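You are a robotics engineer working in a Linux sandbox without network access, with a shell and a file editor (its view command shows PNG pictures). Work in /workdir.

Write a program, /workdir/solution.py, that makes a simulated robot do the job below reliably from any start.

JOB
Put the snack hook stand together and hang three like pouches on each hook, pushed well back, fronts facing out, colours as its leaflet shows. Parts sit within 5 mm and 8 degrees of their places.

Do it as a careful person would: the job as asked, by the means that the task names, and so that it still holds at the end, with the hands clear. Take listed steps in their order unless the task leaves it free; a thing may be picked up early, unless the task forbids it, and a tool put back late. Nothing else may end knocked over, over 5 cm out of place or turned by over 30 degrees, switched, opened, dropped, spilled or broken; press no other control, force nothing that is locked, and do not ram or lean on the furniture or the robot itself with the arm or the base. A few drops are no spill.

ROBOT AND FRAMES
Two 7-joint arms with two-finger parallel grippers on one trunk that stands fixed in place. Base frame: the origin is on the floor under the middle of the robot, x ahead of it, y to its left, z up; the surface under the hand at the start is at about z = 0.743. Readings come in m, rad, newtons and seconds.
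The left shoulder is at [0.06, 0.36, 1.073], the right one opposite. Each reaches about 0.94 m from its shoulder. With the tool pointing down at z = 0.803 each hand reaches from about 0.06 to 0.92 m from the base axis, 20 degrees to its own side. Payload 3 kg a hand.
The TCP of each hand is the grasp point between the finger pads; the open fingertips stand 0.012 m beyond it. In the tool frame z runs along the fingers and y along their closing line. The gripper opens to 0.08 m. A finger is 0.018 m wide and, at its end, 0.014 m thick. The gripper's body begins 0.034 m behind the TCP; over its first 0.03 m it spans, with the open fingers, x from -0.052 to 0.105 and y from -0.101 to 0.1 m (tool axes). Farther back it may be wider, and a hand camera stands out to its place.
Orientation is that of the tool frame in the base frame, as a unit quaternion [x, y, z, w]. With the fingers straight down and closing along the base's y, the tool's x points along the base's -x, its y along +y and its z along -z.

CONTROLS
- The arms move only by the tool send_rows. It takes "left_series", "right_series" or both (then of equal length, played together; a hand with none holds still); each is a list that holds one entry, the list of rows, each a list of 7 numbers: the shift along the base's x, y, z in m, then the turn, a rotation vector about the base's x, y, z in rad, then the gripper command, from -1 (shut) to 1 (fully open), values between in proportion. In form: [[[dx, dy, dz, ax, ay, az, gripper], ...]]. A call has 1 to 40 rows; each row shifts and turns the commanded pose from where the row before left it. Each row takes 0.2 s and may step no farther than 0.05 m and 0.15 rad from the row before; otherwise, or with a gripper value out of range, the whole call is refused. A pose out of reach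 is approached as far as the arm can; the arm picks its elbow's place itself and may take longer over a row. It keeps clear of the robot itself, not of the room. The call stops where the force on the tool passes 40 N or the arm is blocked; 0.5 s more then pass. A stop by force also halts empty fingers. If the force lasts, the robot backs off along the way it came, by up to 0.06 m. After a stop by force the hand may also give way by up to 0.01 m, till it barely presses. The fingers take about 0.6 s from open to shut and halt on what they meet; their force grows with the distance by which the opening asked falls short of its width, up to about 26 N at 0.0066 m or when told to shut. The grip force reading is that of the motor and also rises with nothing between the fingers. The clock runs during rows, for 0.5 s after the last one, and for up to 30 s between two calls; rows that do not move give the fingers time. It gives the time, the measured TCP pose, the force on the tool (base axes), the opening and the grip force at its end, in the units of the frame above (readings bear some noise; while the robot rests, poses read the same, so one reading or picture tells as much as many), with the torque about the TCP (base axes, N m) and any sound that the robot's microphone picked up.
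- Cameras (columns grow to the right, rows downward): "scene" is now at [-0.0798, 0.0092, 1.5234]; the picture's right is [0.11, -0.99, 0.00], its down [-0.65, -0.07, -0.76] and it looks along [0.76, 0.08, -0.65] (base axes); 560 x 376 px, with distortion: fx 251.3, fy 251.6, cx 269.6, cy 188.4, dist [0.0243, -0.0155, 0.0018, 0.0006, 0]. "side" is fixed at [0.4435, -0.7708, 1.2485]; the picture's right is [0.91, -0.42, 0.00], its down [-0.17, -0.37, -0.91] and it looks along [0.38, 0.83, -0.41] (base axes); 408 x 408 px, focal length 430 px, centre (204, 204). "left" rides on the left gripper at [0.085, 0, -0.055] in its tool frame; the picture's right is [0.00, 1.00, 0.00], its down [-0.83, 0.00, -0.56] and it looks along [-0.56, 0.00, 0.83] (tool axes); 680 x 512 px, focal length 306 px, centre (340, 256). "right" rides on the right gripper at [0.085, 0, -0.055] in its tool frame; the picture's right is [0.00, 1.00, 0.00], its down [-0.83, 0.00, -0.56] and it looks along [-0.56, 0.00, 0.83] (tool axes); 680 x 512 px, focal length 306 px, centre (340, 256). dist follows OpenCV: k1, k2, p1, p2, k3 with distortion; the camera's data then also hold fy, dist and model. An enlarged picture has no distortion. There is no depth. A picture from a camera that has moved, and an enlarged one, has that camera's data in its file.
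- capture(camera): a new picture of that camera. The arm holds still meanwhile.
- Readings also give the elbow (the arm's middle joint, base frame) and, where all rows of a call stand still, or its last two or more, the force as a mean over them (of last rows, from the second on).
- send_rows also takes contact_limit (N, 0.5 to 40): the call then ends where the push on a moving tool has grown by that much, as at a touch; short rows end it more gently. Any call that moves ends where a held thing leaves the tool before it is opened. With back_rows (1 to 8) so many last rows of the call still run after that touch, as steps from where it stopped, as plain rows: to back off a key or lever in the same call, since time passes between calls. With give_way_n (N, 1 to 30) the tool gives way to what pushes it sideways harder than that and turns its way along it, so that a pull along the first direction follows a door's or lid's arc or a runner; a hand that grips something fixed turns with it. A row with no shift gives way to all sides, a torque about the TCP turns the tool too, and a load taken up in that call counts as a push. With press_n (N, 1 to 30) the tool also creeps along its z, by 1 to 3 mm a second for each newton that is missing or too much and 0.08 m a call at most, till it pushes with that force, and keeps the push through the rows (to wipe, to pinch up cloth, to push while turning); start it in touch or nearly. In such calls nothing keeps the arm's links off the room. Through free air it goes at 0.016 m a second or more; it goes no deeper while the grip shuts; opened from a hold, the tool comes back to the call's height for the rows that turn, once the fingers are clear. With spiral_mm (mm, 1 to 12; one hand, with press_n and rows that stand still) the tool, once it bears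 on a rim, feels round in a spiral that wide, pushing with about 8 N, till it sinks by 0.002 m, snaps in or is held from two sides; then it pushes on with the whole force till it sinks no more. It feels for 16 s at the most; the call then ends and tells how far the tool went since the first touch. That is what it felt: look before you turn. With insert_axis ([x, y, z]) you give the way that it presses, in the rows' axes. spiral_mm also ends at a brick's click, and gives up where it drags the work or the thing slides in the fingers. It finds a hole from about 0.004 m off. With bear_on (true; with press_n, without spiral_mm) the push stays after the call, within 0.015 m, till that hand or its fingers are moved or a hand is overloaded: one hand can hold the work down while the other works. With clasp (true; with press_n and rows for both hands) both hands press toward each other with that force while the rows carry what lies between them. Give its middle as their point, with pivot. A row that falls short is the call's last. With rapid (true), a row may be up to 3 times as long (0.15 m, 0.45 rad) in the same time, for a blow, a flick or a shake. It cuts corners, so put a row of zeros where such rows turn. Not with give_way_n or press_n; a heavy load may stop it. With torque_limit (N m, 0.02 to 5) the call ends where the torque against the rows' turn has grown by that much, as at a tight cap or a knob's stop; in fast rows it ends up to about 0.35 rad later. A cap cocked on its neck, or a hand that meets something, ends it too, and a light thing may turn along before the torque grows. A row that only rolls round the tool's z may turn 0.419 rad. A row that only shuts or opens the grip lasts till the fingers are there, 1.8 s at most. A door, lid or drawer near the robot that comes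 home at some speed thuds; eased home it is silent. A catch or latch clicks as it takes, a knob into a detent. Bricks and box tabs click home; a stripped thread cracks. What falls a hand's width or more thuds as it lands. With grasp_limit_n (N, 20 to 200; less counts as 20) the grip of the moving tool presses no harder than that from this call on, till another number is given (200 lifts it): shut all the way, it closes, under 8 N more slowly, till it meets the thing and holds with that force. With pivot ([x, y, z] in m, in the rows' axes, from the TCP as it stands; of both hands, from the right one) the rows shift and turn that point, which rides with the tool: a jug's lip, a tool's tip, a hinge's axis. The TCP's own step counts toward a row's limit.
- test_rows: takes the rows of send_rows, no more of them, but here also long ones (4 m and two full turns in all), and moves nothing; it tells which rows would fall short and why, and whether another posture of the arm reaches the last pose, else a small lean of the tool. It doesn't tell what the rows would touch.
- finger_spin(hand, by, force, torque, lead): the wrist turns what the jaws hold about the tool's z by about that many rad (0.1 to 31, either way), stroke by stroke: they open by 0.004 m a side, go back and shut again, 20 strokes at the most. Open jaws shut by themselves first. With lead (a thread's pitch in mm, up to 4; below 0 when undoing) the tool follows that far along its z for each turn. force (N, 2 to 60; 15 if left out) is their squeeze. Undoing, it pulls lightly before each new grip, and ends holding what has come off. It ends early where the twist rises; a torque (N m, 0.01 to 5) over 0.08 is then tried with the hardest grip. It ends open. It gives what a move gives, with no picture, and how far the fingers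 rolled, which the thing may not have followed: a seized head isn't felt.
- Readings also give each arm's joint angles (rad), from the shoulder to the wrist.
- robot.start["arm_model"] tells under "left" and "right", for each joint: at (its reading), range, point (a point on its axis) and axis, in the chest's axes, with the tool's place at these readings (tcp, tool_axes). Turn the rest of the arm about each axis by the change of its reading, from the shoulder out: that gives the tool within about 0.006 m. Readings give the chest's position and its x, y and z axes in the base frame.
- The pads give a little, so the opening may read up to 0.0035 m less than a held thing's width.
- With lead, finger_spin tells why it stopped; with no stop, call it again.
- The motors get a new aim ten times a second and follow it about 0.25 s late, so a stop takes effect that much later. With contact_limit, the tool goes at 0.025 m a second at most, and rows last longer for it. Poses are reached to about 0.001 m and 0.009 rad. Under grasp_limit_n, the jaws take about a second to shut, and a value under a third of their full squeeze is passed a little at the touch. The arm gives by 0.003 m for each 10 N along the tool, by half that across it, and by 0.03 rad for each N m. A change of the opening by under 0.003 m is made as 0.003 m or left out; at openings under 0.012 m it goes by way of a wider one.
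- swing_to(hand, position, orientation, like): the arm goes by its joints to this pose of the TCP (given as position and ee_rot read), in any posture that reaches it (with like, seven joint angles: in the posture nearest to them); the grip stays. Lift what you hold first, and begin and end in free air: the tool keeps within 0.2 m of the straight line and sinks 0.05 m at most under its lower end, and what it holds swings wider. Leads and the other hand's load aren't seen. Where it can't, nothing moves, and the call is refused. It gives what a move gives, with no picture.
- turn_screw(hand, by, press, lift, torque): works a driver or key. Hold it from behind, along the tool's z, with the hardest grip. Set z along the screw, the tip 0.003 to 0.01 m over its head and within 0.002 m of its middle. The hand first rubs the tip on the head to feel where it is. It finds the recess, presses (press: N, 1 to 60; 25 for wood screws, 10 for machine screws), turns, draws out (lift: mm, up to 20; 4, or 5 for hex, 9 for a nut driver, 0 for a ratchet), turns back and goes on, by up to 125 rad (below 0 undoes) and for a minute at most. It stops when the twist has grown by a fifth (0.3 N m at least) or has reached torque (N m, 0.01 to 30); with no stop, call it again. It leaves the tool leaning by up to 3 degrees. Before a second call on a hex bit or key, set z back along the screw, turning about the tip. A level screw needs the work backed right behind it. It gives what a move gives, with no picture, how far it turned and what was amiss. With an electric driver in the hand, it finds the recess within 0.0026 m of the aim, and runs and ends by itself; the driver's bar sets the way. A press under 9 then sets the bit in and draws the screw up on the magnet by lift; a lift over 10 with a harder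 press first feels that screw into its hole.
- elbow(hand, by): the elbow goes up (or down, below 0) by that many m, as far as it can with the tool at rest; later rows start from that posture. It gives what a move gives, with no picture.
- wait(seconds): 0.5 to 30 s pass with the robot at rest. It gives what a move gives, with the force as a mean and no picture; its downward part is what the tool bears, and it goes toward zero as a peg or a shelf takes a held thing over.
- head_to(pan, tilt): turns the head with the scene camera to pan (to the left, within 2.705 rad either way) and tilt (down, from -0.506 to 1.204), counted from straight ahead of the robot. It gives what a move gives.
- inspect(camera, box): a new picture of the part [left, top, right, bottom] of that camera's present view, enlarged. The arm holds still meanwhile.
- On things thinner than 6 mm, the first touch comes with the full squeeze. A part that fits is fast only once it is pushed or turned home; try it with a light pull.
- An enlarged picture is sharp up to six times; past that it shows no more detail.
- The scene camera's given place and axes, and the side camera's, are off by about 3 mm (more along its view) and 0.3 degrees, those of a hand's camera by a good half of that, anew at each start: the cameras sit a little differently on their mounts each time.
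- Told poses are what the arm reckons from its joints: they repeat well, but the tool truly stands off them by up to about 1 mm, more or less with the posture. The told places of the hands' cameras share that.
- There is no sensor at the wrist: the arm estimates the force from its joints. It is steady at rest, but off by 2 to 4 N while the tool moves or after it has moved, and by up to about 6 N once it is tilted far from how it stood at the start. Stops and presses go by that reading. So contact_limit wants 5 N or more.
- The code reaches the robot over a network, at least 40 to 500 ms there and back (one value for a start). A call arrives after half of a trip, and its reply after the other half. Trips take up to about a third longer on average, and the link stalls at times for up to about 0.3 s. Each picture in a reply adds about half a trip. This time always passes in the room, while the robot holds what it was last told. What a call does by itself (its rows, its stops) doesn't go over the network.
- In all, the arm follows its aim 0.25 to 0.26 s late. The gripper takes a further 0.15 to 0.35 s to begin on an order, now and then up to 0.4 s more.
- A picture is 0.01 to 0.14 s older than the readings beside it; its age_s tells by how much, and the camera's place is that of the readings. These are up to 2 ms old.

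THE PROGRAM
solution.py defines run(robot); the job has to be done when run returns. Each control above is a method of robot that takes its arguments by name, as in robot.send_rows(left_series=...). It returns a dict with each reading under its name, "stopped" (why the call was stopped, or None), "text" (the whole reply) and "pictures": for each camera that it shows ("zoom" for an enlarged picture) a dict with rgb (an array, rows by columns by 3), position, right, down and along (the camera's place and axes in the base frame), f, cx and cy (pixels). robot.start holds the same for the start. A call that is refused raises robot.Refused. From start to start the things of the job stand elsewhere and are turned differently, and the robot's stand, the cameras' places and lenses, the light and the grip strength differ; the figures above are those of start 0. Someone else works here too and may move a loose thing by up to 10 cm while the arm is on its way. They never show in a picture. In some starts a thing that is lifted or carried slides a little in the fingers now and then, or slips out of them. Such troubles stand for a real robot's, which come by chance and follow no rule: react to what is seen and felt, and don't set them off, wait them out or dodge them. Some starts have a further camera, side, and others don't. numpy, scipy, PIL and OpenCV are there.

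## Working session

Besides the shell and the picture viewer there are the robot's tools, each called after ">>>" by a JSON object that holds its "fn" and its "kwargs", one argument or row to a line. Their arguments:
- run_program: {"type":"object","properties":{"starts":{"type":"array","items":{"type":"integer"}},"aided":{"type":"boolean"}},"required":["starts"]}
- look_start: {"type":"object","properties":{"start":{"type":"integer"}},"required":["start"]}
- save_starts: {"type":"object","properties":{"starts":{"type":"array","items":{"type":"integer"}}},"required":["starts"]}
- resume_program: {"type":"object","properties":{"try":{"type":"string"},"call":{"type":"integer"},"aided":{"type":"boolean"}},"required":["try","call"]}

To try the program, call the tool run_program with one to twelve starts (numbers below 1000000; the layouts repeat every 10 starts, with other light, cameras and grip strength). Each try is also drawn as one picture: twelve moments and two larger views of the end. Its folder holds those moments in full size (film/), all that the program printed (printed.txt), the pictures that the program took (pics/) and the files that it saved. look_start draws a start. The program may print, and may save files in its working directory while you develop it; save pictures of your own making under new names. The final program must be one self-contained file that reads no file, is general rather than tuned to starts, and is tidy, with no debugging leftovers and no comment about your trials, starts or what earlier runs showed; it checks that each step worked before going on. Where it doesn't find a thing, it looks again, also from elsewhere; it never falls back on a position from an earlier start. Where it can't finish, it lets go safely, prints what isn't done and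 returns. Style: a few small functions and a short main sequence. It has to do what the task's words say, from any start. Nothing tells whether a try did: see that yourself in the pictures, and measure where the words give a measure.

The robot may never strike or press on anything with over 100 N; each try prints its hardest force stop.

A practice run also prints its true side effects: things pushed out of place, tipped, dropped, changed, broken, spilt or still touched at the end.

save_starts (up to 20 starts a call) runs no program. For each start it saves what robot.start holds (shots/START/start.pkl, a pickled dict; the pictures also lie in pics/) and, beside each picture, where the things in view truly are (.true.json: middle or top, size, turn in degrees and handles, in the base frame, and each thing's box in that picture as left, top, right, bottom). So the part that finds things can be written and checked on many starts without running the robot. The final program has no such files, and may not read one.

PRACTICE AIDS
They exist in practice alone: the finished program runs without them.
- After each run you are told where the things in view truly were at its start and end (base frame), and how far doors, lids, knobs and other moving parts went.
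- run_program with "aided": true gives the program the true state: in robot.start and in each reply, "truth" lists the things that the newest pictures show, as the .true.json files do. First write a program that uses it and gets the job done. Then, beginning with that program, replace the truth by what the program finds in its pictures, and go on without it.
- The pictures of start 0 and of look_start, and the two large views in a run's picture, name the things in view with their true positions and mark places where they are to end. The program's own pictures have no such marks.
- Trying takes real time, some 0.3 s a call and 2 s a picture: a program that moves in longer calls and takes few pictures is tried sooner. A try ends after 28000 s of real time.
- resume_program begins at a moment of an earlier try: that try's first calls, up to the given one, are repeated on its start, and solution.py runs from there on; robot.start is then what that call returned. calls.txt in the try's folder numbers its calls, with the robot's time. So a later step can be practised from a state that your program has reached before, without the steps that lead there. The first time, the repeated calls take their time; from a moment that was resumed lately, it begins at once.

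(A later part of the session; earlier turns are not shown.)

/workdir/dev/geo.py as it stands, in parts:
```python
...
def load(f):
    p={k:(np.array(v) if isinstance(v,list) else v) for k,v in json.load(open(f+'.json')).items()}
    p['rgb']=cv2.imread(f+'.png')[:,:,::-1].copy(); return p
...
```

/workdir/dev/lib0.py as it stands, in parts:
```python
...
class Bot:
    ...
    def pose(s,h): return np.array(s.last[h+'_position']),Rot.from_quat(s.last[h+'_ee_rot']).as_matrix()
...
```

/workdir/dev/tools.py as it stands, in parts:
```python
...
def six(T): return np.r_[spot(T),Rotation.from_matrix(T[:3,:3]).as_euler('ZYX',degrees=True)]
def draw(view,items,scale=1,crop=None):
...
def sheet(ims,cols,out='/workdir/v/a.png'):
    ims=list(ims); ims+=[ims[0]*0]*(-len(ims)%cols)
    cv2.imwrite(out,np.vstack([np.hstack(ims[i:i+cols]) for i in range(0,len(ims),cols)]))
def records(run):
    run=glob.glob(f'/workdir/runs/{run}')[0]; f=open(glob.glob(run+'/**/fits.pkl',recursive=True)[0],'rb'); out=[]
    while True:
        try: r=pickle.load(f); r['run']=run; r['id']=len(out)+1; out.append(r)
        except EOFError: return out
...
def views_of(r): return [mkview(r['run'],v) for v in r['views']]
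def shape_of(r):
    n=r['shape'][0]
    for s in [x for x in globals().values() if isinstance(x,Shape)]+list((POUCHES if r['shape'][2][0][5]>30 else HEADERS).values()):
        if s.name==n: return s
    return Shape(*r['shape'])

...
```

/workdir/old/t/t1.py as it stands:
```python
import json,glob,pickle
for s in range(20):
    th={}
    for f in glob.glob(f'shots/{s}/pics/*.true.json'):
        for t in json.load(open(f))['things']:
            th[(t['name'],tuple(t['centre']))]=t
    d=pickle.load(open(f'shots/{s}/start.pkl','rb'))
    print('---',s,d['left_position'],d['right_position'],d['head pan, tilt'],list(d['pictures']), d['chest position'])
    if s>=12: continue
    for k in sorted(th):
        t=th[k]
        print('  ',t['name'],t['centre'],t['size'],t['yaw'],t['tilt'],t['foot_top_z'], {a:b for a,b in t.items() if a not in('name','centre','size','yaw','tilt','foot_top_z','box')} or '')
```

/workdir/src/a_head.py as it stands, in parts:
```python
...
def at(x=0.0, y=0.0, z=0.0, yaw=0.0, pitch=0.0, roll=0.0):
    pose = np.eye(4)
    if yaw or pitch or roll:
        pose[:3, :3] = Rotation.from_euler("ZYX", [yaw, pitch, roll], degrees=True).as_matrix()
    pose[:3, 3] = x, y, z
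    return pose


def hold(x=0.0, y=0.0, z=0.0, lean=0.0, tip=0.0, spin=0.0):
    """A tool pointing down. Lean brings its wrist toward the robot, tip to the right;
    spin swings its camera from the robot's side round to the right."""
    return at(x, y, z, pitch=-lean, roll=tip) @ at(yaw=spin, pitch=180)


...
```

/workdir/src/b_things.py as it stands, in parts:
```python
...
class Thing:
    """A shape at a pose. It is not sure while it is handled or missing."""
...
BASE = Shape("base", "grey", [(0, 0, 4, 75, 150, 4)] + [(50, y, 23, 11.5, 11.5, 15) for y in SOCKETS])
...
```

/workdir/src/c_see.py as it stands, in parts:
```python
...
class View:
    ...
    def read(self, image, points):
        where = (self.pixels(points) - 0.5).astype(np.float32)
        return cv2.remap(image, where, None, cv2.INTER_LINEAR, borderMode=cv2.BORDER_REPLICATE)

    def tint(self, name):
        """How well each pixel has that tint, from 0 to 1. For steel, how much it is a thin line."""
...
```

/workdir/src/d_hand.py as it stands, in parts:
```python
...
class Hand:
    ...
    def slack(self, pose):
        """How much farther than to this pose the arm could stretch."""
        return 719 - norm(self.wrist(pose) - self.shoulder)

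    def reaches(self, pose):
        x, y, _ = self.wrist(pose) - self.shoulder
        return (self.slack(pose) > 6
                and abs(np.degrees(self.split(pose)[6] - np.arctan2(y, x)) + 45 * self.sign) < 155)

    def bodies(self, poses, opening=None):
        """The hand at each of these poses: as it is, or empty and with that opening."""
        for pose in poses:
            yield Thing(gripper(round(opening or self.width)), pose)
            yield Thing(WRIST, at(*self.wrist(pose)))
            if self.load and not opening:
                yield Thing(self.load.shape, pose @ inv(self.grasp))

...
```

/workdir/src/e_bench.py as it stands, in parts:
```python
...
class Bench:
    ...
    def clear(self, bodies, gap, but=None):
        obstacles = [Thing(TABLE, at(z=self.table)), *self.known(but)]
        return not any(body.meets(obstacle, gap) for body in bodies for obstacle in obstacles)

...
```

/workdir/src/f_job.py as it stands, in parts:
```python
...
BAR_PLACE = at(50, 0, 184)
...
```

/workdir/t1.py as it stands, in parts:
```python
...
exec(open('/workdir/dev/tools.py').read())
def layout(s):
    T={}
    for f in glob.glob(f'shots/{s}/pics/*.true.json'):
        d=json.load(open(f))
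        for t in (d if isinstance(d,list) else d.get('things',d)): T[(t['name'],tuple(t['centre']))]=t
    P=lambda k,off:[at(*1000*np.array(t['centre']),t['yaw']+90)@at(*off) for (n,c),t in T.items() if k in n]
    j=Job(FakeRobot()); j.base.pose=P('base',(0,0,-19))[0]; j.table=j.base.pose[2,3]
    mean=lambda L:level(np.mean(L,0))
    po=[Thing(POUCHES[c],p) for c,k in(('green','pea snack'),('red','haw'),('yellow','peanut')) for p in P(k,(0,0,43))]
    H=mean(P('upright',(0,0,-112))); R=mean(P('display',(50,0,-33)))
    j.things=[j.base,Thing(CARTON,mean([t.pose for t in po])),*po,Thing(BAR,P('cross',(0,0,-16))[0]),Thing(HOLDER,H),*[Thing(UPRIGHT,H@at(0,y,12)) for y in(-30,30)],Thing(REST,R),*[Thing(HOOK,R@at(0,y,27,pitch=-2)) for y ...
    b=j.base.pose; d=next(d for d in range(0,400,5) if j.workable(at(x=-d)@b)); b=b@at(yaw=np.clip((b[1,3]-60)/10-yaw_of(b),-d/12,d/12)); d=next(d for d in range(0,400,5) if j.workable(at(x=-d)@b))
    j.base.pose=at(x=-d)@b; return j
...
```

View /workdir/v/a.png

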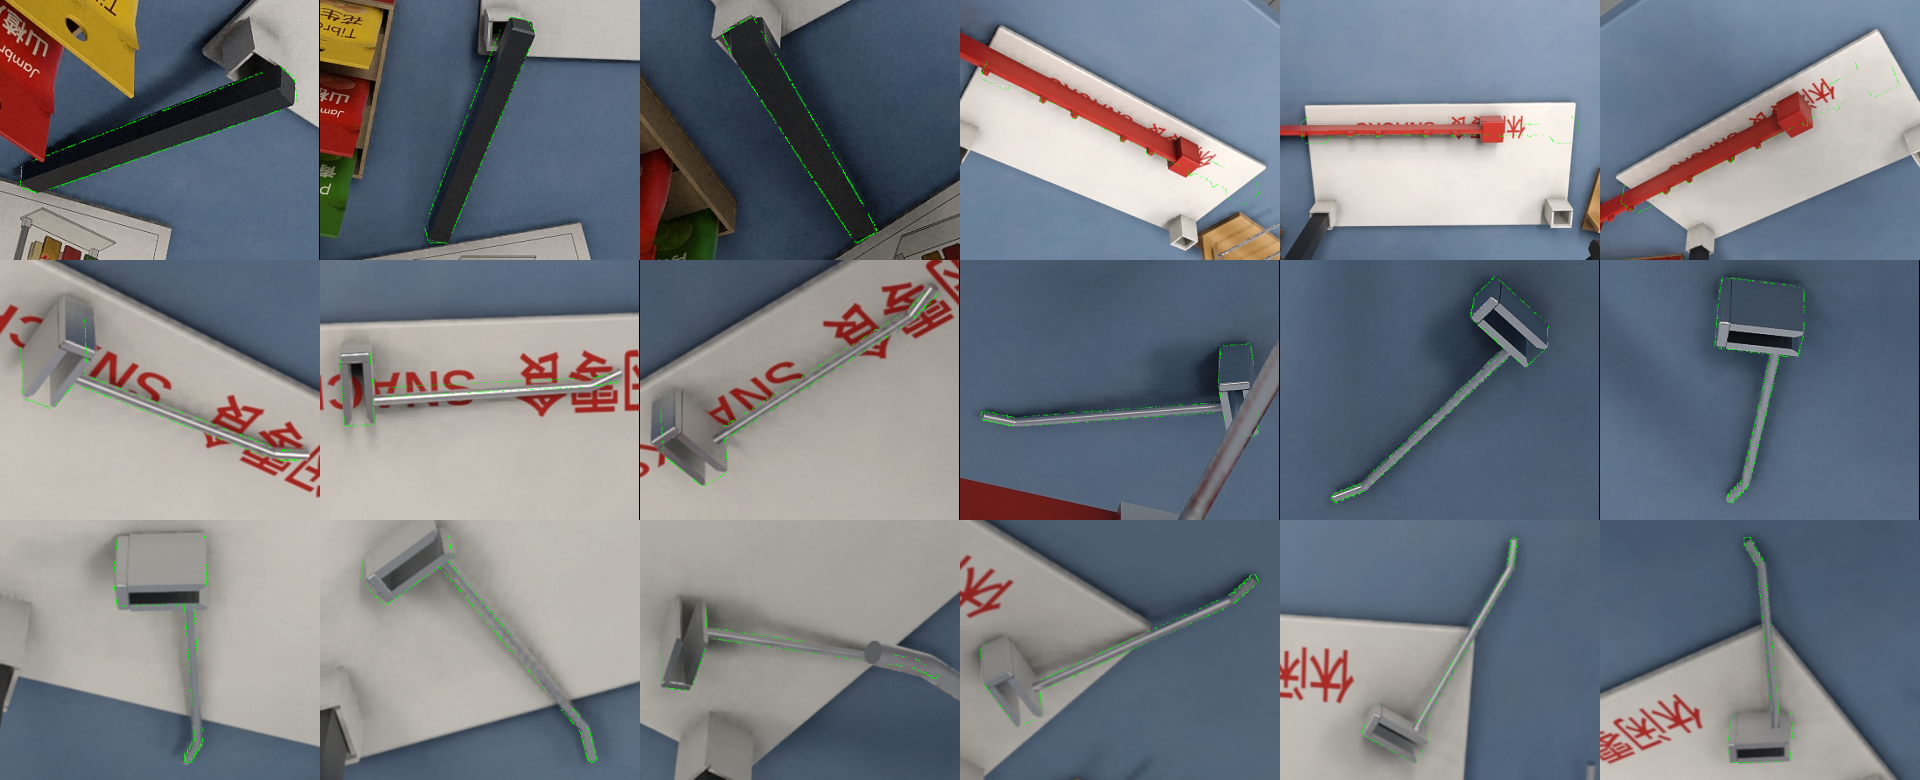

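```bash
cd /workdir && cat > rep2.sh <<'E'
#!/bin/bash
grep -E '!!|^Trouble|^Not|^Done|^Plan|^Failed|^Traceback|Error|^==|RANK.*examine' runs/$1/printed.txt | grep -vE "REACH|survey base|RANK.* search |^FIT|^RANK.*track_down" | sed -E 's/  */ /g; s/\[ /[/g; s/\(the readings are.*//; s/; the commanded pose.*//; s/ F\[.*INJECTED.*/ INJ/; s/ F\[.*STOP !!stopped in row [0-9]* \([a-z]* hand\)//; s/(examine [a-z ]*) [0-9]*s ([0-9.]*) [-0-9. ]* at/\1 \2/; s/([0-9])\.[0-9]?([] ])/\1\2/g; s/Trouble with [^:]*:/T:/' | grep -v "slipped out" | uniq | cut -c1-${2:-140}
E
chmod +x rep2.sh; ./rep2.sh 030_start54 | sed -n '/== pouch 1/,$p' | head -70
```

```text
== pouch 1 yellow 0 #387 631s
== pouch 2 green 0 #433 699s
 #450 723s R attempt/hang_pouch/thread n10 p[612 162 942] INJ
RANK 98 examine green pouch 0.48 [630 54 846 9 1 1] err[1 0 0 1 1 1] tilt 0
Plan #473 6s green pouch left w2 from [629 55 57] tilt 2 tool 2 -> [600 50] yaw -59 tilt 0 tool 0
RANK 99 examine green pouch 0.45 [599 43 844 120 -2 -0] err[0 -0 -1 -179 -2 -0] tilt 0 !!OFF
 #518 859s R hang_pouch/thread/trim n3 p[641 177 941]: the held thing left the tool
RANK 106 examine green pouch 0.64 [578 29 751 -110 -83 -158] errc[1 -0 3] tilt 96/95 yaw 90/89
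Plan #543 8s green pouch left w66 from [578 72 10] tilt 96 tool 51 -> [600 50] yaw -119 tilt 0 tool 45
T: the grasp missed the green pouch
RANK 115 examine green pouch 0.08 [602 437 1038 -73 28 116] errc[156 108 -270] tilt 113/33 yaw 150/-143 !!OFF
T: the green pouch was not found
Failed pouch 2 green 0
== pouch 3 red 0 #608 1054s
 #624 1088s R hang_pouch/thread/travel n6 p[653 -112 984] INJ
RANK 120 examine red pouch 0.44 [712 -113 842 19 36 31] errc[-0 -0 0] tilt 47/43 yaw 0/-2
T: the red pouch lies where it cannot be gripped
Failed pouch 3 red 0
== pouch 4 red 0 #652 1142s
T: the red pouch lies where it cannot be gripped
Failed pouch 4 red 0
== pouch 5 yellow 0 #658 1142s
T: the yellow pouch is not where it should be
RANK 135 examine yellow pouch 0.59 [722 -181 850 -176 -7 -2] err[5 -2 -0 -179 -7 -2] tilt 6 !!OFF
Plan #682 10s yellow pouch right w2 from [717 -180 60] tilt 7 tool 7 -> [600 -200] yaw 0 tilt 0 tool 0
RANK 136 examine yellow pouch 0.43 [601 -199 844 -0 0 -0] err[1 -0 -1 -0 0 -0] tilt 0
T: the yellow pouch is not where it should be
Failed pouch 5 yellow 0
== pouch 6 green 0 #751 1338s
 #772 1366s R attempt/hang_pouch/thread n2 p[612 176 948] INJ
RANK 154 examine green pouch 0.18 [612 89 1073 -86 -5 -46] errc[-30 -19 288] tilt 47/91 yaw -92/123 !!OFF
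RANK 156 examine green pouch 0.12 [649 70 755 -139 -0 -91] errc[9 -1 2] tilt 91/91 yaw 58/123 !!OFF
 #823 1515s L look_round/travel/stand_aside n13 p[519 520 1107]: the held thing left the tool
T: stopped in row 13 (left hand): the held thing left the tool
RANK 161 examine green pouch 0.53 [656 516 758 43 87 73] errc[0 -0 2] tilt 89/88 yaw -30/148
Plan #861 17s green pouch left w66 from [620 539 11] tilt 89 tool 2 -> [600 550] yaw -89 tilt 89 tool 0
T: the grasp missed the green pouch
RANK 165 examine green pouch 0.03 [591 140 754 30 -7 -89] errc[1 -0 -1 ] tilt 89/91 yaw -52/123
RANK 167 examine green pouch 0.07 [577 140 750 36 -12 -90] errc[-8 2 -4] tilt 90/91 yaw -56/123 !!OFF
RANK 169 examine green pouch 0.06 [587 135 748 -143 8 99] errc[0 -2 0] tilt 99/91 yaw 77/123
 #944 1785s L examine/look_round/travel n10 p[542 248 1095]: the held thing left the tool
T: stopped in row 7 (left hand): the held thing left the tool
Failed pouch 6 green 0
== pouch 7 green 0 #944 1785s
== pouch 8 red 0 #984 1840s
 #1000 1864s R attempt/hang_pouch/thread n7 p[624 83 943] INJ
RANK 180 examine red pouch 0.55 [648 -26 753 69 80 148] errc[0 -1 -1 ] tilt 97/96 yaw -79/-79
Plan #1023 10s red pouch right w66 from [640 15 12] tilt 97 tool 17 -> [600 -350] yaw 150 tilt 89 tool 9
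T: the grasp missed the red pouch
RANK 184 examine red pouch 0.05 [579 -67 1066 90 9 -87] errc[-62 32 251] tilt 87/44 yaw 164/-3 !!OFF
RANK 186 examine red pouch 0.07 [721 -129 1085 91 -40 83] errc[-6 -28 268] tilt 84/44 yaw 171/-3 !!OFF
RANK 188 examine red pouch 0.06 [541 -17 1047 -92 -8 99] errc[-101 80 241] tilt 99/44 yaw 43/-3 !!OFF
RANK 190 examine red pouch 0.04 [597 -339 1059 -96 -17 95] errc[168 -115 -260] tilt 94/54 yaw 10/-34 !!OFF
RANK 192 examine red pouch 0.13 [583 49 1065 -109 16 93] errc[-61 133 255] tilt 93/44 yaw 148/-3 !!OFF
RANK 194 examine red pouch 0.05 [721 -163 738 85 -1 -171] errc[11 -63 -26] tilt 171/9 yaw -94/3 !!OFF
T: the red pouch was not found
RANK 198 examine red pouch 0.06 [668 -75 1063 -93 5 -78] errc[-58 26 242 ] tilt 78/44 yaw -67/-3 !!OFF
RANK 200 examine red pouch 0.05 [651 -156 1064 -68 -28 115] errc[-0 -34 268] tilt 112/44 yaw 66/-3 !!OFF
RANK 202 examine red pouch 0.05 [547 -37 1058 -90 -36 104] errc[-95 67 253] tilt 101/44 yaw 22/-3 !!OFF
RANK 204 examine red pouch 0.03 [599 -342 1056 -93 -20 96] errc[167 -114 -259 ] tilt 96/53 yaw 15/-34 !!OFF
RANK 206 examine red pouch 0.06 [565 -38 1030 -74 -17 -48] errc[-148 43 189] tilt 50/44 yaw -92/-3 !!OFF
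T: the red pouch was not found
Failed pouch 8 red 0
== pouch 9 yellow 0 #1191 2382s
T: the yellow pouch is not where it should be
RANK 214 examine yellow pouch 0.00 [146 146 56 -85 81 -52 ] errc[-1 -1 -1] tilt 84/95 yaw -33/-34 !!OFF
RANK 216 examine yellow pouch 0.00 [145 147 55 -98 75 -65] errc[-2 -0 -2] tilt 84/95 yaw -33/-34 !!OFF
RANK 218 examine yellow pouch 0.00 [773 -251 762 -176 2 -178] errc[3 -3 -1] tilt 177/0 yaw 3/2 !!OFF
T: the yellow pouch was not found
RANK 223 examine yellow pouch 0.38 [762 57 852 5 -7 178 ] errc[-0 -1 6] tilt 171/2 yaw -174/7 !!OFF
```

```bash
cd /workdir && ./rep2.sh 030_start58 | sed -n '/== pouch 1/,$p' | head -50; echo; ./rep2.sh 030_start50 | sed -n '/== pouch 1/,$p' | head -30; grep -A14 'Plan #95' runs/030_start52/printed.txt | sed -E 's/  */ /g; s/J\[[^]]*\]//' | cut -c1-120 | tail -9
```

```text
== pouch 1 yellow 0 #367 643s
T: the yellow pouch is not where it should be
RANK 102 examine yellow pouch 0.47 [697 -269 851 -167 -1 0] err[1 0 -1 179 -1 0] tilt 0 !!OFF
T: the yellow pouch is not where it should be
RANK 107 examine yellow pouch 0.47 [697 -269 851 -167 -1 0] err[1 0 -1 179 -1 0] tilt 0 !!OFF
T: the yellow pouch is not where it should be
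RANK 112 examine yellow pouch 0.47 [697 -268 850 -167 -2 1 ] err[2 0 -2 179 -2 1 ] tilt 0 !!OFF
== pouch 2 green 0 #473 872s
 #491 903s R attempt/hang_pouch/thread n10 p[548 -18 944] INJ
RANK 122 examine green pouch 0.52 [546 -26 848 -173 -2 -0] err[0 0 -0 -178 -2 -0] tilt 0 !!OFF
Plan #514 7s green pouch right w2 from [545 -26 56] tilt 2 tool 2 -> [600 150] yaw -89 tilt 0 tool 0
RANK 123 examine green pouch 0.43 [598 145 847 89 -2 -0] err[-0 0 -1 179 -2 -0] tilt 0 !!OFF
 #556 1043s R fetch/travel/stand_aside n23 p[563 11 1073]: the held thing left the tool
T: the green pouch was not found
Failed pouch 2 green 0
== pouch 3 red 0 #646 1254s
== pouch 4 red 0 #688 1329s
 #705 1357s R attempt/hang_pouch/thread n7 p[556 -98 944] INJ
RANK 150 examine red pouch 0.43 [677 -50 849 -175 -0 -178 ] errc[-1 -1 0 ] tilt 177/2 yaw 4/5 !!OFF
T: the red pouch lies where it cannot be gripped
Failed pouch 4 red 0
== pouch 5 yellow 0 #731 1408s
 #760 1458s R attempt/hang_pouch/thread n2 p[628 -157 940] INJ
RANK 162 examine yellow pouch 0.40 [621 -132 927 -171 -0 -0] err[-0 0 -0 -179 -0 -0] tilt 2 !!OFF
== pouch 6 green 0 #790 1528s
 #805 1558s R hang_pouch/thread/travel n9 p[572 -293 986] INJ
RANK 168 examine green pouch 0.55 [505 -146 752 77 -81 -141] errc[0 0 1] tilt 96/95 yaw -64/-65
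Plan #827 7s green pouch right w66 from [524 -185 9] tilt 96 tool 5 -> [600 -250] yaw -89 tilt 89 tool 8
T: the grasp missed the green pouch
RANK 172 examine green pouch 0.03 [480 -202 1073 -94 -1 74] errc[169 -111 -258] tilt 74/107 yaw -87/-35 !!OFF
RANK 174 examine green pouch 0.03 [621 -330 1074 86 0 -74 ] errc[-140 -87 253] tilt 74/0 yaw 87/13 !!OFF
RANK 176 examine green pouch 0.01 [405 -142 1074 -92 -1 73 ] errc[163 -113 -254] tilt 73/100 yaw -86/-36 !!OFF
RANK 178 examine green pouch 0.05 [609 -350 1076 -15 -68 17] errc[-153 -102 251] tilt 69/0 yaw 0/13 !!OFF
RANK 180 examine green pouch 0.13 [610 46 1092 -176 27 -4] errc[180 -91 -250] tilt 28/46 yaw -174/-35 !!OFF
T: the green pouch was not found
RANK 185 examine green pouch 0.00 [528 -209 1015 89 0 163] errc[168 117 -247] tilt 163/44 yaw -90/34 !!OFF
RANK 187 examine green pouch 0.09 [666 -337 1015 -85 7 -167] errc[-145 -97 247] tilt 165/0 yaw 93/13 !!OFF
RANK 189 examine green pouch 0.00 [436 -141 1100 93 4 -13] errc[168 -113 -245] tilt 14/42 yaw 94/-36 !!OFF
RANK 191 examine green pouch 0.00 [594 -278 989 -126 -1 -146 ] errc[-227 -17 214] tilt 146/0 yaw 54/13 !!OFF
RANK 193 examine green pouch 0.12 [613 45 1095 -179 27 -5] errc[183 -94 -245] tilt 27/40 yaw -176/-36 !!OFF
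T: the green pouch was not found
Failed pouch 6 green 0
== pouch 7 green 0 #994 2132s
 #996 2142s R fetch/pick/grip n3 p[519 -519 1109]: the held thing left the tool
T: stopped in row 2 (right hand): the held thing left the tool
 #1015 2177s R attempt/hang_pouch/thread n10 p[548 -18 944] INJ
RANK 201 examine green pouch 0.64 [229 556 12 -176 -74 69] errc[-1 4 -8] tilt 84/91 yaw -107/74 !!OFF
T: the green pouch lies where it cannot be gripped
Failed pouch 7 green 0
== pouch 8 red 0 #1046 2246s

== pouch 1 yellow 0 #385 662s
== pouch 2 green 0 #426 721s
 #447 749s R hang_pouch/thread/trim n3 p[643 191 934] INJ
RANK 99 examine green pouch 0.56 [508 208 737 -176 -82 -166] errc[-1 0 1] tilt 97/96 yaw 16/15
Plan #471 10s green pouch left w66 from [549 221 8] tilt 97 tool 52 -> [600 300] yaw 29 tilt 0 tool 45
T: the grasp missed the green pouch
RANK 103 examine green pouch 0.11 [547 103 1067 -60 55 -60 ] errc[156 105 -261] tilt 73/32 yaw -5/-144 !!OFF
RANK 106 examine green pouch 0.20 [478 205 1067 88 -0 47] errc[155 111 -267] tilt 47/32 yaw 89/-143 !!OFF
RANK 110 examine green pouch 0.07 [684 452 1061 119 -56 60] errc[157 107 -264] tilt 73/32 yaw 174/-143 !!OFF
T: the green pouch was not found
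RANK 114 examine green pouch 0.17 [471 99 1008 -89 -0 132] errc[154 -116 -268] tilt 132/32 yaw 90/147 !!OFF
RANK 117 examine green pouch 0.17 [414 206 1010 90 0 -132] errc[155 111 -266] tilt 132/31 yaw -90/-143 !!OFF
RANK 121 examine green pouch 0.10 [610 461 1029 -100 -15 124] errc[161 -108 -267] tilt 122/31 yaw 57/147 !!OFF
T: the green pouch was not found
Failed pouch 2 green 0
== pouch 3 red 0 #618 1179s
T: the red pouch is not where it should be
 #641 1227s R survey/overlook/travel n3 p[629 98 1019] INJ
RANK 128 examine red pouch 0.00 [650 191 749 16 -87 67] errc[0 4 -1] tilt 89/91 yaw 84/83
RANK 130 examine red pouch 0.00 [649 194 744 142 86 -121] errc[0 6 -5] tilt 91/91 yaw -95/83 !!OFF
RANK 132 examine red pouch 0.00 [648 188 753 -121 86 -25] errc[-0 1 -0] tilt 86/91 yaw -96/83
RANK 134 examine red pouch 0.00 [644 190 766 -35 50 57] errc[-2 0 1] tilt 70/91 yaw -86/83 !!OFF
RANK 136 examine red pouch 0.00 [649 190 751 -156 87 -60] errc[-0 3 -0] tilt 88/91 yaw -96/83
RANK 138 examine red pouch 0.00 [648 186 754 47 -84 35] errc[-0 -0 0 ] tilt 85/91 yaw 83/83
T: the red pouch was not found
RANK 142 examine red pouch 0.00 [649 191 751 26 -87 58 ] errc[-0 3 -0] tilt 88/91 yaw 84/83
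RANK 144 examine red pouch 0.00 [649 194 744 144 87 -119] errc[0 7 -5] tilt 91/91 yaw -95/83 !!OFF
RANK 146 examine red pouch 0.00 [648 189 753 -118 85 -22 ] errc[-0 1 -0] tilt 85/91 yaw -97/83
RANK 148 examine red pouch 0.00 [643 192 767 -36 50 57] errc[-3 2 1] tilt 69/91 yaw -86/83 !!OFF
RANK 150 examine red pouch 0.00 [649 190 751 -156 86 -60] errc[-0 3 -0] tilt 88/91 yaw -96/83
 #101 148s L shift/feel/trim n1 p[917.5 355.6 788.1] F[ 0. 0.4 -0.1] w57.0  
 #102 151s L make_ready/shift/feel n9 p[916.3 356.4 775.5] F[ 0.7 0.4 -0.3] w57.0  STOP touch 
 #103 152s L make_ready/shift/rise n1 p[916.2 356.2 776.2] F[ 0.1 0.6 -0.9] w57.0  
 #104 154s L shift/take/grip n3 p[916.1 356. 776.3] F[-0.2 0.8 -1.1] w34.4  
 #105 155s L make_ready/shift/rise n4 p[916.2 356.1 811.1] F[ 0.7 0.6 -3.4] w34.4  
 #106 156s L shift/put_down/travel n2 p[916. 356.5 853.1] F[ 1.3 1. -4.6] w34.4  
 #107 160s L shift/put_down/travel n14 p[672.9 15.6 854.7] F[ 0.9 1.1 -2.8] w34.4  
 #108 161s L shift/put_down/travel n2 p[673.2 16. 820.3] F[ 0.2 1.4 -1.7] w34.4  
 #109 162s L put_down/feel/trim n1 p[671.9 15.7 820.3] F[-0.3 0.7 -3. ] w34.4  
```

```bash
cd /workdir && f() { sed -E 's/  */ /g; s/J\[[^]]*\]//; s/ at \[[^]]*\]//' | cut -c1-${1:-140}; }; grep -h -B1 -A3 'grasp missed the .* pouch' runs/030_start5[048]/printed.txt | grep -v -E '^Regroup|^Trouble|^--' | f | head -12; echo; grep -h -B1 'yellow pouch is not where' runs/030_start5[48]/printed.txt | grep FIT | f | head -8; echo; grep -h -B3 'passed its limit' runs/030_start5[04]/printed.txt | grep -vE '^Regroup|^Trouble|^--' | f 110 | head -16; echo; sed -n '/== the right upright/,/fell short/p' runs/030_start53/printed.txt | grep -vE 'trim|look_round|overlook' | f 130 | head -40
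```

```text
 #481 821s L shift/take/grip n3 p[548.3 220.4 751.7] F[2. 0.7 0.2] w46.8  
 #482 823s L free_fingers/release/grip n3 p[548.4 219.9 751.7] F[1.5 0.9 0.1] w57.8  
 #483 824s L free_fingers/release/rise n5 p[548.3 220.3 786.7] F[ 1.8 1.2 -2.6] w57.8  
 #1697 3561s R shift/take/grip n3 p[647.7 13.3 757.6] F[-1.7 -3.2 1.4] w45.5  
 #1698 3563s R free_fingers/release/grip n3 p[647.8 13.3 757.5] F[-1.7 -3.2 1.2] w56.6  
 #1699 3565s R free_fingers/release/rise n5 p[647.6 13.4 792.3] F[-2.5 -2.2 -2.1] w56.6  
 #1732 3649s L shift/take/grip n3 p[541.2 56.3 749.2] F[-0.3 1.6 1.3] w45.4  
Failed pouch 5 yellow 1
 #1733 3651s L free_fingers/release/grip n3 p[541.3 55.8 749.3] F[0. 1.5 1.4] w51.2  
 #1734 3652s L free_fingers/release/rise n5 p[541.3 55.9 784. ] F[-1.8 1.3 -0.6] w55.7  
 #553 935s L shift/take/grip n3 p[578.1 72.3 762.5] F[ 0.9 -3.8 -0.9] w42.6  
 #554 936s L free_fingers/release/grip n3 p[578.2 72.3 762.6] F[ 0.8 -4.3 -0.7] w53.8  

FIT 131 pick yellow pouch 0.05 d [ 0.5 4.9 0.2 -0.2 0. 0. ] err[-6. 5.4 0. 5.7 0. 0. ] tilt 6 !!OFF
FIT 208 pick yellow pouch 0.30 d [ 0.6 -1.8 -0.1 -0.2 0. 0. ] err[ 1. -2.2 0.7 -0.9 0. 0. ] tilt 0
FIT 260 push_back yellow pouch 0.05 d [-0.8 -2.8 0.1 -1.5 0.9 1.6] err[-16.6 -2.4 -2.1 -1.9 0.9 1.6] tilt 2 !!OFF
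FIT 98 pick yellow pouch 0.27 d [-0.9 -3.1 -0.4 -3.1 0. 0. ] err[ 0.7 -5.1 -0.6 -0.1 0. 0. ] tilt 0 !!OFF
FIT 103 pick yellow pouch 0.29 d [-0.7 -3.2 -0.1 0.2 0. -0. ] err[ 0.7 -2.6 -1.6 -0.2 1.9 -0.6] tilt 0
FIT 108 pick yellow pouch 0.27 d [-0.5 -2.8 -0.1 0.3 0. 0. ] err[ 0.9 -2.4 -1.7 -0.2 1.8 -0.6] tilt 0

 #1548 3180s R examine/look_round/stand_aside n1 p[ 488.6 135.9 1020.1] F[-1.9 -3.1 -0.3] w18.2  
 #1549 3184s R examine/look_round/stand_aside n15 p[ 520. -519.7 1095. ] F[-2.3 -2.3 -1.9] w18.2  
 #1550 3187s L examine/look_round/travel n15 p[168.9 -46.8 993.3] F[ 0.3 2.3 -1. ] w46.8  
 #1551 3189s L examine/look_round/travel n6 p[170.3 -52.7 783.6] F[0.7 2.5 5.6] w46.6  STOP !!stopped in row 6
 #1565 3231s R examine/look_round/stand_aside n1 p[ 301.4 94. 1020.4] F[-2.7 -2. -1.9] w18.2  
 #1566 3235s R examine/look_round/stand_aside n15 p[ 519.5 -520.4 1093.8] F[-2. -1.8 -2. ] w18.2  
 #1567 3238s L examine/look_round/travel n15 p[167.2 -47. 992.8] F[0.3 2. 0.2] w46.1  
 #1568 3240s L examine/look_round/travel n6 p[169.1 -48.4 780.4] F[-1. 3.2 7.5] w46.2  STOP !!stopped in row 6
 #1583 3289s R examine/look_round/stand_aside n15 p[ 520.6 -520.6 1094.2] F[-2.1 -1.5 -1.1] w18.2  
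 #1584 untwist right
 #1585 3295s L examine/look_round/travel n15 p[168.5 -46.1 993.5] F[0.4 1.8 0. ] w45.8  
 #1586 3297s L examine/look_round/travel n6 p[169.1 -49.1 780.5] F[-0.6 4.3 6.3] w46.3  STOP !!stopped in row 
 #1600 3339s R examine/look_round/stand_aside n1 p[ 300.7 92.8 1019.7] F[-1.7 -3.6 -1.6] w18.2  
 #1601 3343s R examine/look_round/stand_aside n15 p[ 519.7 -521.2 1094.3] F[-3.2 -1.7 0.6] w18.2  
 #1602 3346s L examine/look_round/travel n15 p[168. -44.9 993.2] F[0.8 1.3 0.8] w45.9  
 #1603 3348s L examine/look_round/travel n6 p[169.5 -49.8 775.6] F[0.2 3.9 4.5] w46.3  STOP !!stopped in row 6

== the right upright #88 156s
 #89 163s R mount/fetch/travel n9 p[ 655.8 -183.6 1028.6] F[-1.4 -2. -0.2] w79.9  
 #90 164s L fetch/pick/grip n3 p[ 574.4 330.1 1098.6] F[-1. -1.5 -0.9] w36.4  
 #91 167s L fetch/pick/travel n6 p[ 603.1 543.6 1025.1] F[-0.8 -0.3 -0.9] w36.4  
FIT 29 pick upright 0.80 d [-2.7 -1.2 -0.4 0. 0. 0. ] err[-3. -0.7 -0. -0. 0. 0. ] tilt 0
 #98 175s L pick/take/grip n3 p[633. 530.8 940.6] F[-1.6 -0.7 0. ] w16.0  
 #99 176s L fetch/pick/rise n5 p[632.9 530.9 995.3] F[-1. -1.3 -2.2] w16.0  
 #100 178s L mount/seat/travel n2 p[ 632.8 530.8 1025.2] F[-1.5 -1.1 -1.9] w16.0  
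 #101 182s L mount/seat/travel n19 p[ 785.7 3.3 1025.7] F[-2.7 0. -1.9] w16.0  
 #102 184s L mount/seat/travel n2 p[784.6 2.1 990.7] F[-2. -0.7 -1.3] w16.0  
FIT 30 register base 0.78 d [-0.8 -0.9 0. 0.1 0. 0. ] err[-1.9 -0.7 0.4 0.6 0. 0. ] tilt 0
FIT 31 register base 0.70 d [-3.8 -1.7 -0.7 0.2 0. 0. ] err[-4.9 -1.5 -0.3 0.8 0. 0. ] tilt 0 !!OFF
FIT 32 seat upright 0.94 d [ 3.3 -0.8 1.5 -0. 0.1 -0.2] err[ 0.7 1. 2.2 -0.2 0.5 -0.1] tilt 0
 #108 192s L mount_upright/mount/seat n19 p[781.7 2. 936.7] F[-1.4 -1.3 -0.5] w16.0  STOP touch 
 #109 194s L seat/release/grip n3 p[781.4 3.1 936.6] F[-0.8 -0.4 -0.4] w30.0  
 #110 195s L seat/release/rise n5 p[781.4 3.1 986.6] F[-1.4 -0.5 -1.4] w30.0  
FIT 33 register base 0.74 d [-0.9 -0.6 0.5 0.1 0. 0. ] err[-2. -0.4 0.9 0.7 0. 0. ] tilt 0
FIT 34 register base 0.61 d [-4.3 3.4 -0.3 -0. 0. 0. ] err[-5.3 3.5 0.1 0.6 0. 0. ] tilt 0 !!OFF
FIT 35 seat upright 0.70 d [ 5.2 -0.4 1.5 -1.1 0.1 -0. ] err[ 4.6 -0.3 1.9 -0.5 0.1 -0. ] tilt 0 !!OFF
Trouble with the right upright: the upright does not sit right
Regroup #112
RANK 36 search base 4s 0.71 0.70 0.42 0.39 0.34 err[-0.8 0.5 0.4 0.5 0. 0. ] tilt 0
FIT 37 survey base 0.70 d [-0.1 0.2 0. -0. 0. 0. ] err[-0.8 0.7 0.4 0.5 0. 0. ] tilt 0
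RANK 38 track_down upright 7s 0.89 0.88 0.88 0.88 0.87 err[ 2.4 -2.4 -2.2 -14.5 0.3 -0.7] tilt 0 !!OFF
RANK 39 examine upright 7s 0.71 0.64 0.64 0.63 0.59 err[-0.8 1.2 -4.6 5.5 0. 0.2] tilt 0 !!OFF
 #132 237s R mount/fetch/travel n14 p[ 654.8 -182.4 1028.8] F[0.6 0.9 0.8] w79.9  
 #133 239s L fetch/pick/grip n3 p[ 521.2 519.3 1100.3] F[-0.2 -0.6 -0.4] w36.0  
 #134 243s L fetch/pick/travel n13 p[ 751.5 -2.8 1025.9] F[-1.7 -0.7 -0.2] w36.0  
 #135 245s L fetch/pick/travel n1 p[ 750.4 -5.1 1010.8] F[-0.9 -1. -1. ] w36.0  
FIT 40 pick upright 0.88 d [ 4.6 -1.2 0.2 -0.6 0. 0. ] err[ 3.8 0.4 -4.4 5. 0. 0.2] tilt 0 !!OFF
 #143 254s L pick/take/grip n3 p[790. 3.3 932. ] F[-0.5 -0.9 -0.4] w16.2  
 #144 256s L fetch/pick/rise n5 p[789.7 3.2 983.9] F[ -2.8 0. -17.1] w17.2  
 #145 257s L mount/seat/travel n2 p[ 789.6 2. 1037.4] F[-1.1 -0.3 -1.6] w15.7  
 #146 258s L mount/seat/travel n1 p[ 784.9 3. 1016.3] F[-1.6 -0.8 -1.4] w15.5  
 #147 259s L mount/seat/travel n1 p[785.3 1.7 992.5] F[-1.4 -1.3 -1. ] w15.5  
FIT 41 register base 0.12 d [ 6. -1.1 0.8 0.3 0. 0. ] err[-15.3 46.1 -10.8 -3.3 0. 0. ] tilt 5 !!OFF
FIT 42 register base 0.02 d [-0.8 -1.4 -0.3 0.2 0. 0. ] err[-22.1 46.2 -11.9 -3.4 0. 0. ] tilt 5 !!OFF
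Trouble with the right upright: the base is not where it was
Regroup #149
RANK 43 search base 3s 0.45 0.37 0.37 0.34 0.19 err[ 4. 0.3 -11.6 1.8 0. 0. ] tilt 5 !!OFF
```

```bash
cd /workdir && for r in 004_start3 009_start4; do echo == $r; grep -n -B7 -A5 press_n runs/$r/solution.py | cut -c1-170 | head -30; done; grep -v '^ *$' runs/004_start3/printed.txt | sed -E 's/  */ /g' | cut -c1-150 | tail -22
```

```text
== 004_start3
75-    b.rel(h,[0,0,0.01],step=0.003); b.upd(robot.wait(seconds=1)); b.show(h,'wait'); b.cap('scene'); print(b.things('base'))
76-    b.rel(h,[0,0,-0.01],step=0.003)
77-    b.grip(h,0.08)
78-    b.rel(h,[0,0,0.06]); b.cap('scene')
79-    base=b.things('base')[0];c=np.array(base['centre']);y=base['yaw']+90
80-    b.move(h,[c[0],c[1],z0+0.08],tool(y,0))
81-    b.move(h,[c[0],c[1],z0+0.024],tool(y,0),step=0.01)
82:    r=b.upd(robot.send_rows(left_series=[[[0,0,0,0,0,0,1]]*8+[[-0.005,0,0,0,0,0,1]]*16],press_n=15)); b.show(h,'press'); 
83-    b.rel(h,[0,0,0.1]); b.cap('scene'); print(b.things('base'))
84-    # look at the hand
85-    b.move('left',[0.5,0.1,1.05],tool(0,0))
86-    b.move('right',[0.5,-0.12,1.1],tool(90,56))
87-    p=b.cap('right'); P=b.pose('left')[0]; b.zoom('right',p,P+[0,0,0.04],0.08); b.zoom('right',p,P,0.03)
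== 009_start4
81-    for k,(press,n,L) in enumerate([(14,5,0.01),(14,3,0.01),(8,4,0.02),(6,3,0.02)]):
82-        c,y,Rb=frame(t); z0=c[2]
83-        P=c+Rb@[0.075+0.016,0.0,0.0145]
84-        l=least_lean(h,P,y,180,lo=-8); print('lean',l)
85-        R=tool(y,l,180)
86-        b.move(h,P+[0,0,0.05],R)
87-        b.move(h,P+[0,0,0.004],R)
88:        b.raw(h,[[0]*6]*6,press_n=press,insert_axis=[0,0,-1],bear_on=True)
89-        for i in range(n):
90-            d=Rb@[-L,0,0]
91:            b.raw(h,[[*(d/6),0,0,0]]*6,press_n=press,insert_axis=[0,0,-1],bear_on=True); t=b.tt('base',h)[0]
92-        b.raw(h,[[0.003,0,0.01,0,0,0]]*6); b.sync(h)
93-    pad()
move t 28.3 left p [0.7662, 0.2831, 0.762] q [-0.069, 0.989, 0.01, 0.131] F [1.4, 0.3, -0.1] T [-0.14, 0.24, 0.05] w 0.0 15.9 J [0.11, 0.862, -0.005, 
[{'name': 'hook stand base', 'centre': [0.787, 0.141, 0.756], 'size': [0.3, 0.15, 0.038], 'yaw': -72.0, 'tilt': 0, 'foot_top_z': [0.737, 0.775]}]
move t 30.0 left p [0.7461, 0.2829, 0.7623] q [-0.068, 0.989, 0.009, 0.131] F [1.6, 0.4, 0.6] T [0.16, 0.42, 0.15] w 0.0 15.1 J [0.12, 0.817, -0.014, 
[{'name': 'hook stand base', 'centre': [0.787, 0.141, 0.756], 'size': [0.3, 0.15, 0.038], 'yaw': -72.0, 'tilt': 0, 'foot_top_z': [0.737, 0.775]}]
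move t 31.7 left p [0.7262, 0.2827, 0.7621] q [-0.068, 0.989, 0.009, 0.131] F [2.0, -0.3, -0.1] T [0.01, 0.36, 0.19] w 0.0 16.0 J [0.133, 0.777, -0.02
[{'name': 'hook stand base', 'centre': [0.787, 0.141, 0.756], 'size': [0.3, 0.15, 0.038], 'yaw': -72.0, 'tilt': 0, 'foot_top_z': [0.737, 0.775]}]
wait t 33.4 left p [0.7259, 0.2828, 0.7619] q [-0.068, 0.989, 0.009, 0.131] F [1.7, -0.5, -0.6] T [0.02, 0.38, 0.19] w 0.0 15.6 J [0.133, 0.777, -0.02
move t 34.7 left p [0.726, 0.283, 0.7716] q [-0.068, 0.989, 0.009, 0.131] F [0.9, -0.5, -1.7] T [0.12, 0.24, -0.15] w 0.0 16.8 J [0.131, 0.754, -0.024
wait t 36.3 left p [0.7261, 0.283, 0.7717] q [-0.068, 0.989, 0.009, 0.131] F [1.0, -0.4, -1.5] T [0.1, 0.25, -0.16] w 0.0 15.7 J [0.131, 0.754, -0.024
[{'name': 'hook stand base', 'centre': [0.787, 0.141, 0.756], 'size': [0.3, 0.15, 0.038], 'yaw': -72.0, 'tilt': 0, 'foot_top_z': [0.737, 0.775]}]
move t 37.8 left p [0.7258, 0.2827, 0.7624] q [-0.068, 0.989, 0.009, 0.131] F [1.1, -0.5, 1.5] T [-0.02, 0.47, 0.16] w 0.0 15.7 J [0.133, 0.777, -0.02
grip t 39.6 left p [0.7258, 0.2826, 0.7624] q [-0.068, 0.989, 0.009, 0.131] F [1.1, -0.5, 1.5] T [-0.03, 0.47, 0.16] w 0.08 0.1 J [0.133, 0.777, -0.02
move t 40.5 left p [0.7255, 0.2831, 0.8218] q [-0.068, 0.989, 0.009, 0.131] F [1.5, -0.2, -1.7] T [-0.23, 0.33, 0.1] w 0.08 0.1 J [0.12, 0.639, -0.01,
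move t 42.0 left p [0.7869, 0.1409, 0.8168] q [-0.158, 0.987, 0.001, -0.003] F [-0.9, 1.1, -0.4] T [-0.24, 0.26, 0.15] w 0.08 0.0 J [0.262, 0.997, 0.0
move t 43.8 left p [0.7879, 0.1408, 0.7619] q [-0.157, 0.988, 0.0, 0.002] F [1.3, 0.8, 0.1] T [0.05, 0.31, 0.18] w 0.08 0.1 J [0.265, 1.103, 0.04, 1.1
press t 49.2 left p [0.7148, 0.1417, 0.7579] q [-0.153, 0.988, 0.002, 0.011] F [14.5, 2.2, 15.9] T [0.64, 0.63, -0.09] w 0.0796 0.1 J [0.293, 0.874, 0
move t 50.3 left p [0.7074, 0.1409, 0.8455] q [-0.157, 0.988, 0.001, 0.002] F [1.5, 0.1, -2.0] T [-0.17, 0.16, 0.11] w 0.08 0.0 J [0.29, 0.688, 0.042,
[{'name': 'hook stand base', 'centre': [0.787, 0.141, 0.756], 'size': [0.3, 0.15, 0.038], 'yaw': -72.0, 'tilt': 0, 'foot_top_z': [0.737, 0.775]}]
move t 52.6 left p [0.4996, 0.1005, 1.0494] q [0.003, 1.0, 0.0, 0.003] F [2.4, 0.1, -0.8] T [0.04, 0.44, 0.06] w 0.08 0.1 J [0.356, -0.091, 0.175, 2.2
move t 56.1 right p [0.4983, -0.1193, 1.1006] q [0.626, -0.624, -0.331, -0.33] F [0.2, -5.6, 1.0] T [0.1, -0.31, -0.22] w 0.08 0.0 J [0.283, -0.232, -
move t 59.6 left p [0.5005, 0.0997, 1.0501] q [0.708, 0.706, -0.001, 0.0] F [1.9, 0.7, 0.5] T [-0.23, 0.13, 0.11] w 0.08 0.1 J [0.408, -0.084, 0.122, 
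grip t 61.6 left p [0.5005, 0.0997, 1.05] q [0.708, 0.707, -0.001, -0.001] F [1.7, 1.0, 0.4] T [-0.25, 0.11, 0.11] w 0.0095 0.1 J [0.408, -0.084, 0.12
```

```bash
cd /workdir && python - <<'E'
exec(open('/workdir/dev/tools.py').read())
ims=[]
r=records('030_start58')[97]; v=views_of(r)[0]; ims.append(draw(v,[(shape_of(r),r['pose'],(0,255,0))],1,(320,260)))
t=v.tint('yellow'); v.rgb=np.dstack([t]*3)*1.5; ims.append(draw(v,[(shape_of(r),r['pose'],(0,255,0))],1,(320,260)))
r=records('030_start54')[207]; v=views_of(r)[0];  ims.append(draw(v,[(shape_of(r),r['pose'],(0,255,0))],1,(320,260)))
for r in (records('030_start50')[127],records('030_start58')[149],records('030_start54')[119],records('030_start54')[155],records('030_start50')[98]):
    for v in views_of(r):
        v.screens=v.screens[:1]; ims.append(draw(v,[(shape_of(r),r['found'][0][0],(0,255,0))],1,(320,260)))
sheet(ims,6)
E
```

```text
(no output)
```

View /workdir/v/a.png

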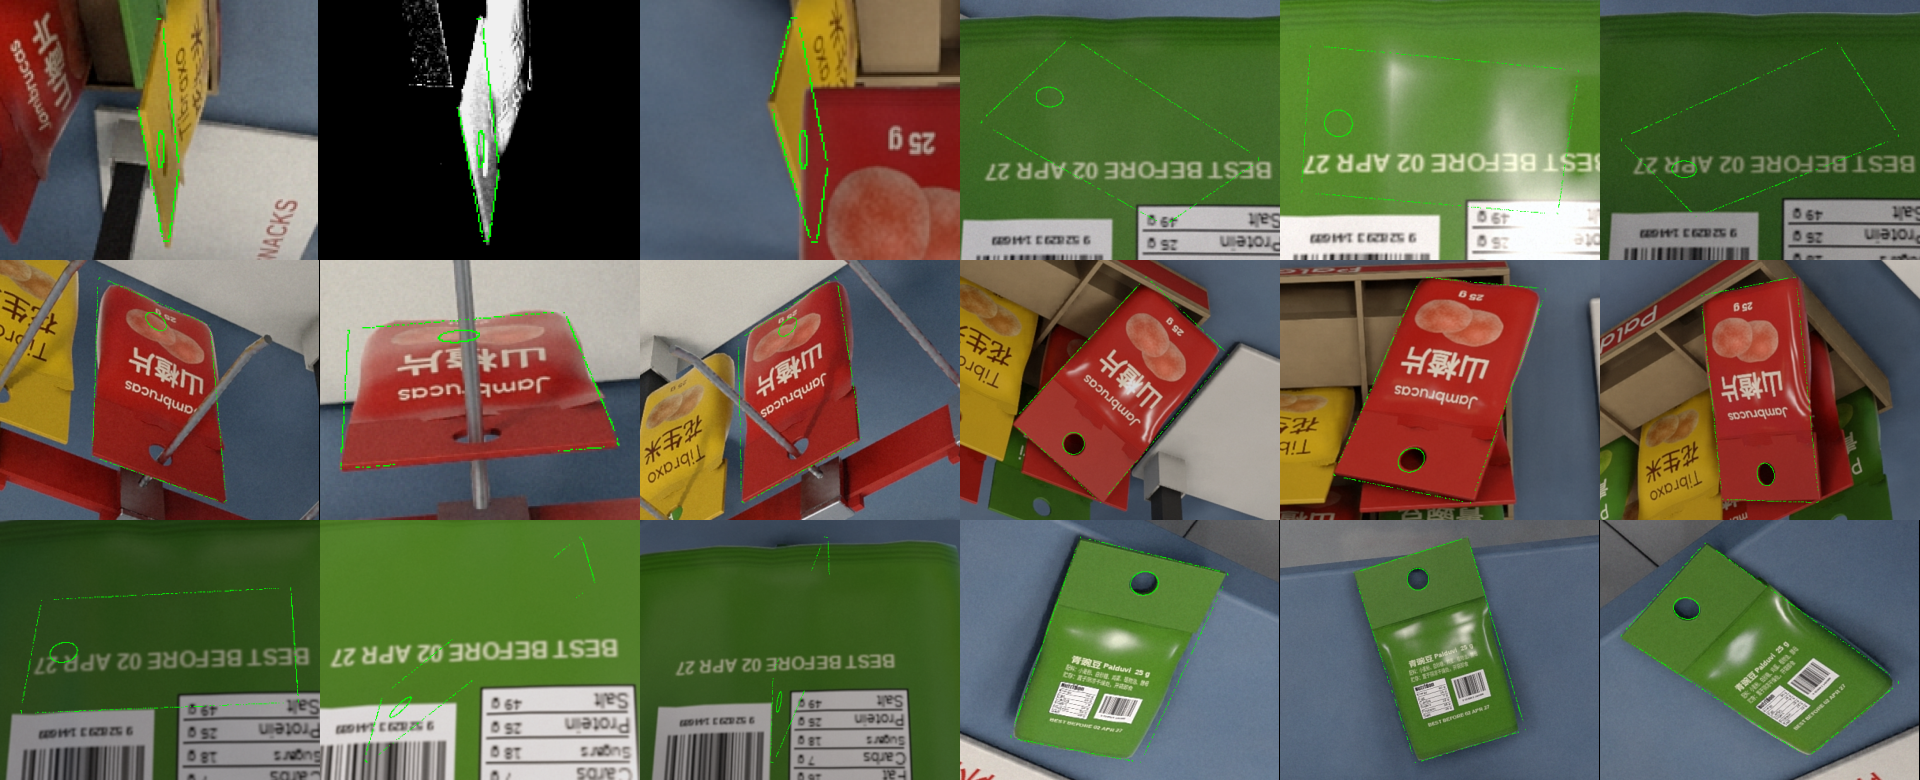

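```bash
cd /workdir && python - <<'E'
s=open('t1.py').read()
s=s.replace("def layout(s):","def layout(s,move=True):").replace("    b=j.base.pose; d=next(","    if not move: return j\n    b=j.base.pose; d=next(")
open('t1.py','w').write(s)
E
cat > t4.py <<'E'
exec(open('t1.py').read())
j=layout(0,False)
print(pickle.load(open('shots/0/start.pkl','rb'))['arm_model']['right'].keys() if 0 else [x['range'] for x in pickle.load(open('shots/0/start.pkl','rb'))['arm_model']['right']['joints']])
def mx(h,rel,y,yaw): return max(x for x in range(600,950,2) if h.slack(at(x,y,j.table,yaw)@rel)>10)
for y,yaw in((-40,0),(0,0),(40,0),(80,0),(130,0),(0,-8),(130,8)):
    print(y,yaw,'upr',[mx(j.left,at(50,-135,8)@hold(z=188,lean=l),y,yaw) for l in(25,35,45)],'bar',[mx(j.left,BAR_PLACE@hold(z=22,tip=-t,spin=-90),y,yaw) for t in(5,20,30)],
     'hook',[mx(j.left,BAR_PLACE@at(0,-80,8)@hold(z=23,tip=-t,spin=-90),y,yaw) for t in(20,30,38)],'pouch',[mx(j.right,at(-32,80,182)@hold(0,-18,-4,tip=t,spin=90)@at(z=-12),y,yaw) for t in(18,28)],'push',mx(j.left,at(20,-80,197)@hold(lean=20),y,yaw))
for s in range(10):
    j=layout(s,False); b=j.base.pose
    def ok(p):
        r=''
        for h in j.hands:
            o=[(x,sp) for x in(-105,-60,-15) for sp in(90,84,78) if h.reaches(T:=p@at(x+47,160*h.sign,13.5,(sp-90)*h.sign)@hold(-47,spin=90*h.sign)) and j.clear(h.bodies([at(z=3)@T],80),3,j.base)]
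            r+=str(len(o))
        return r+'.x'[not j.clear([Thing(BASE,at(z=6)@p)],5,j.base)]
    print(s,six(b)[[0,1,3]].round(),ok(b),'far',ok(at(80)@b),'goals',[(y,ok(at(725,y,j.table))) for y in(0,30,60,90,120,150)])
E
python t4.py
```

```text
Traceback (most recent call last):
  File "/workdir/t4.py", line 3, in <module>
    print(pickle.load(open('shots/0/start.pkl','rb'))['arm_model']['right'].keys() if 0 else [x['range'] for x in pickle.load(open('shots/0/start.pkl','rb'))['arm_model']['right']['joints']])
                                                                                                                  ~~~~~~~~~~~~~~~~~~~~~~~~~~~~~~~~~~~~~~~~~~~~~~~~~~~~~~~~~~~~~~~~~^^^^^^^^^^
KeyError: 'joints'
```

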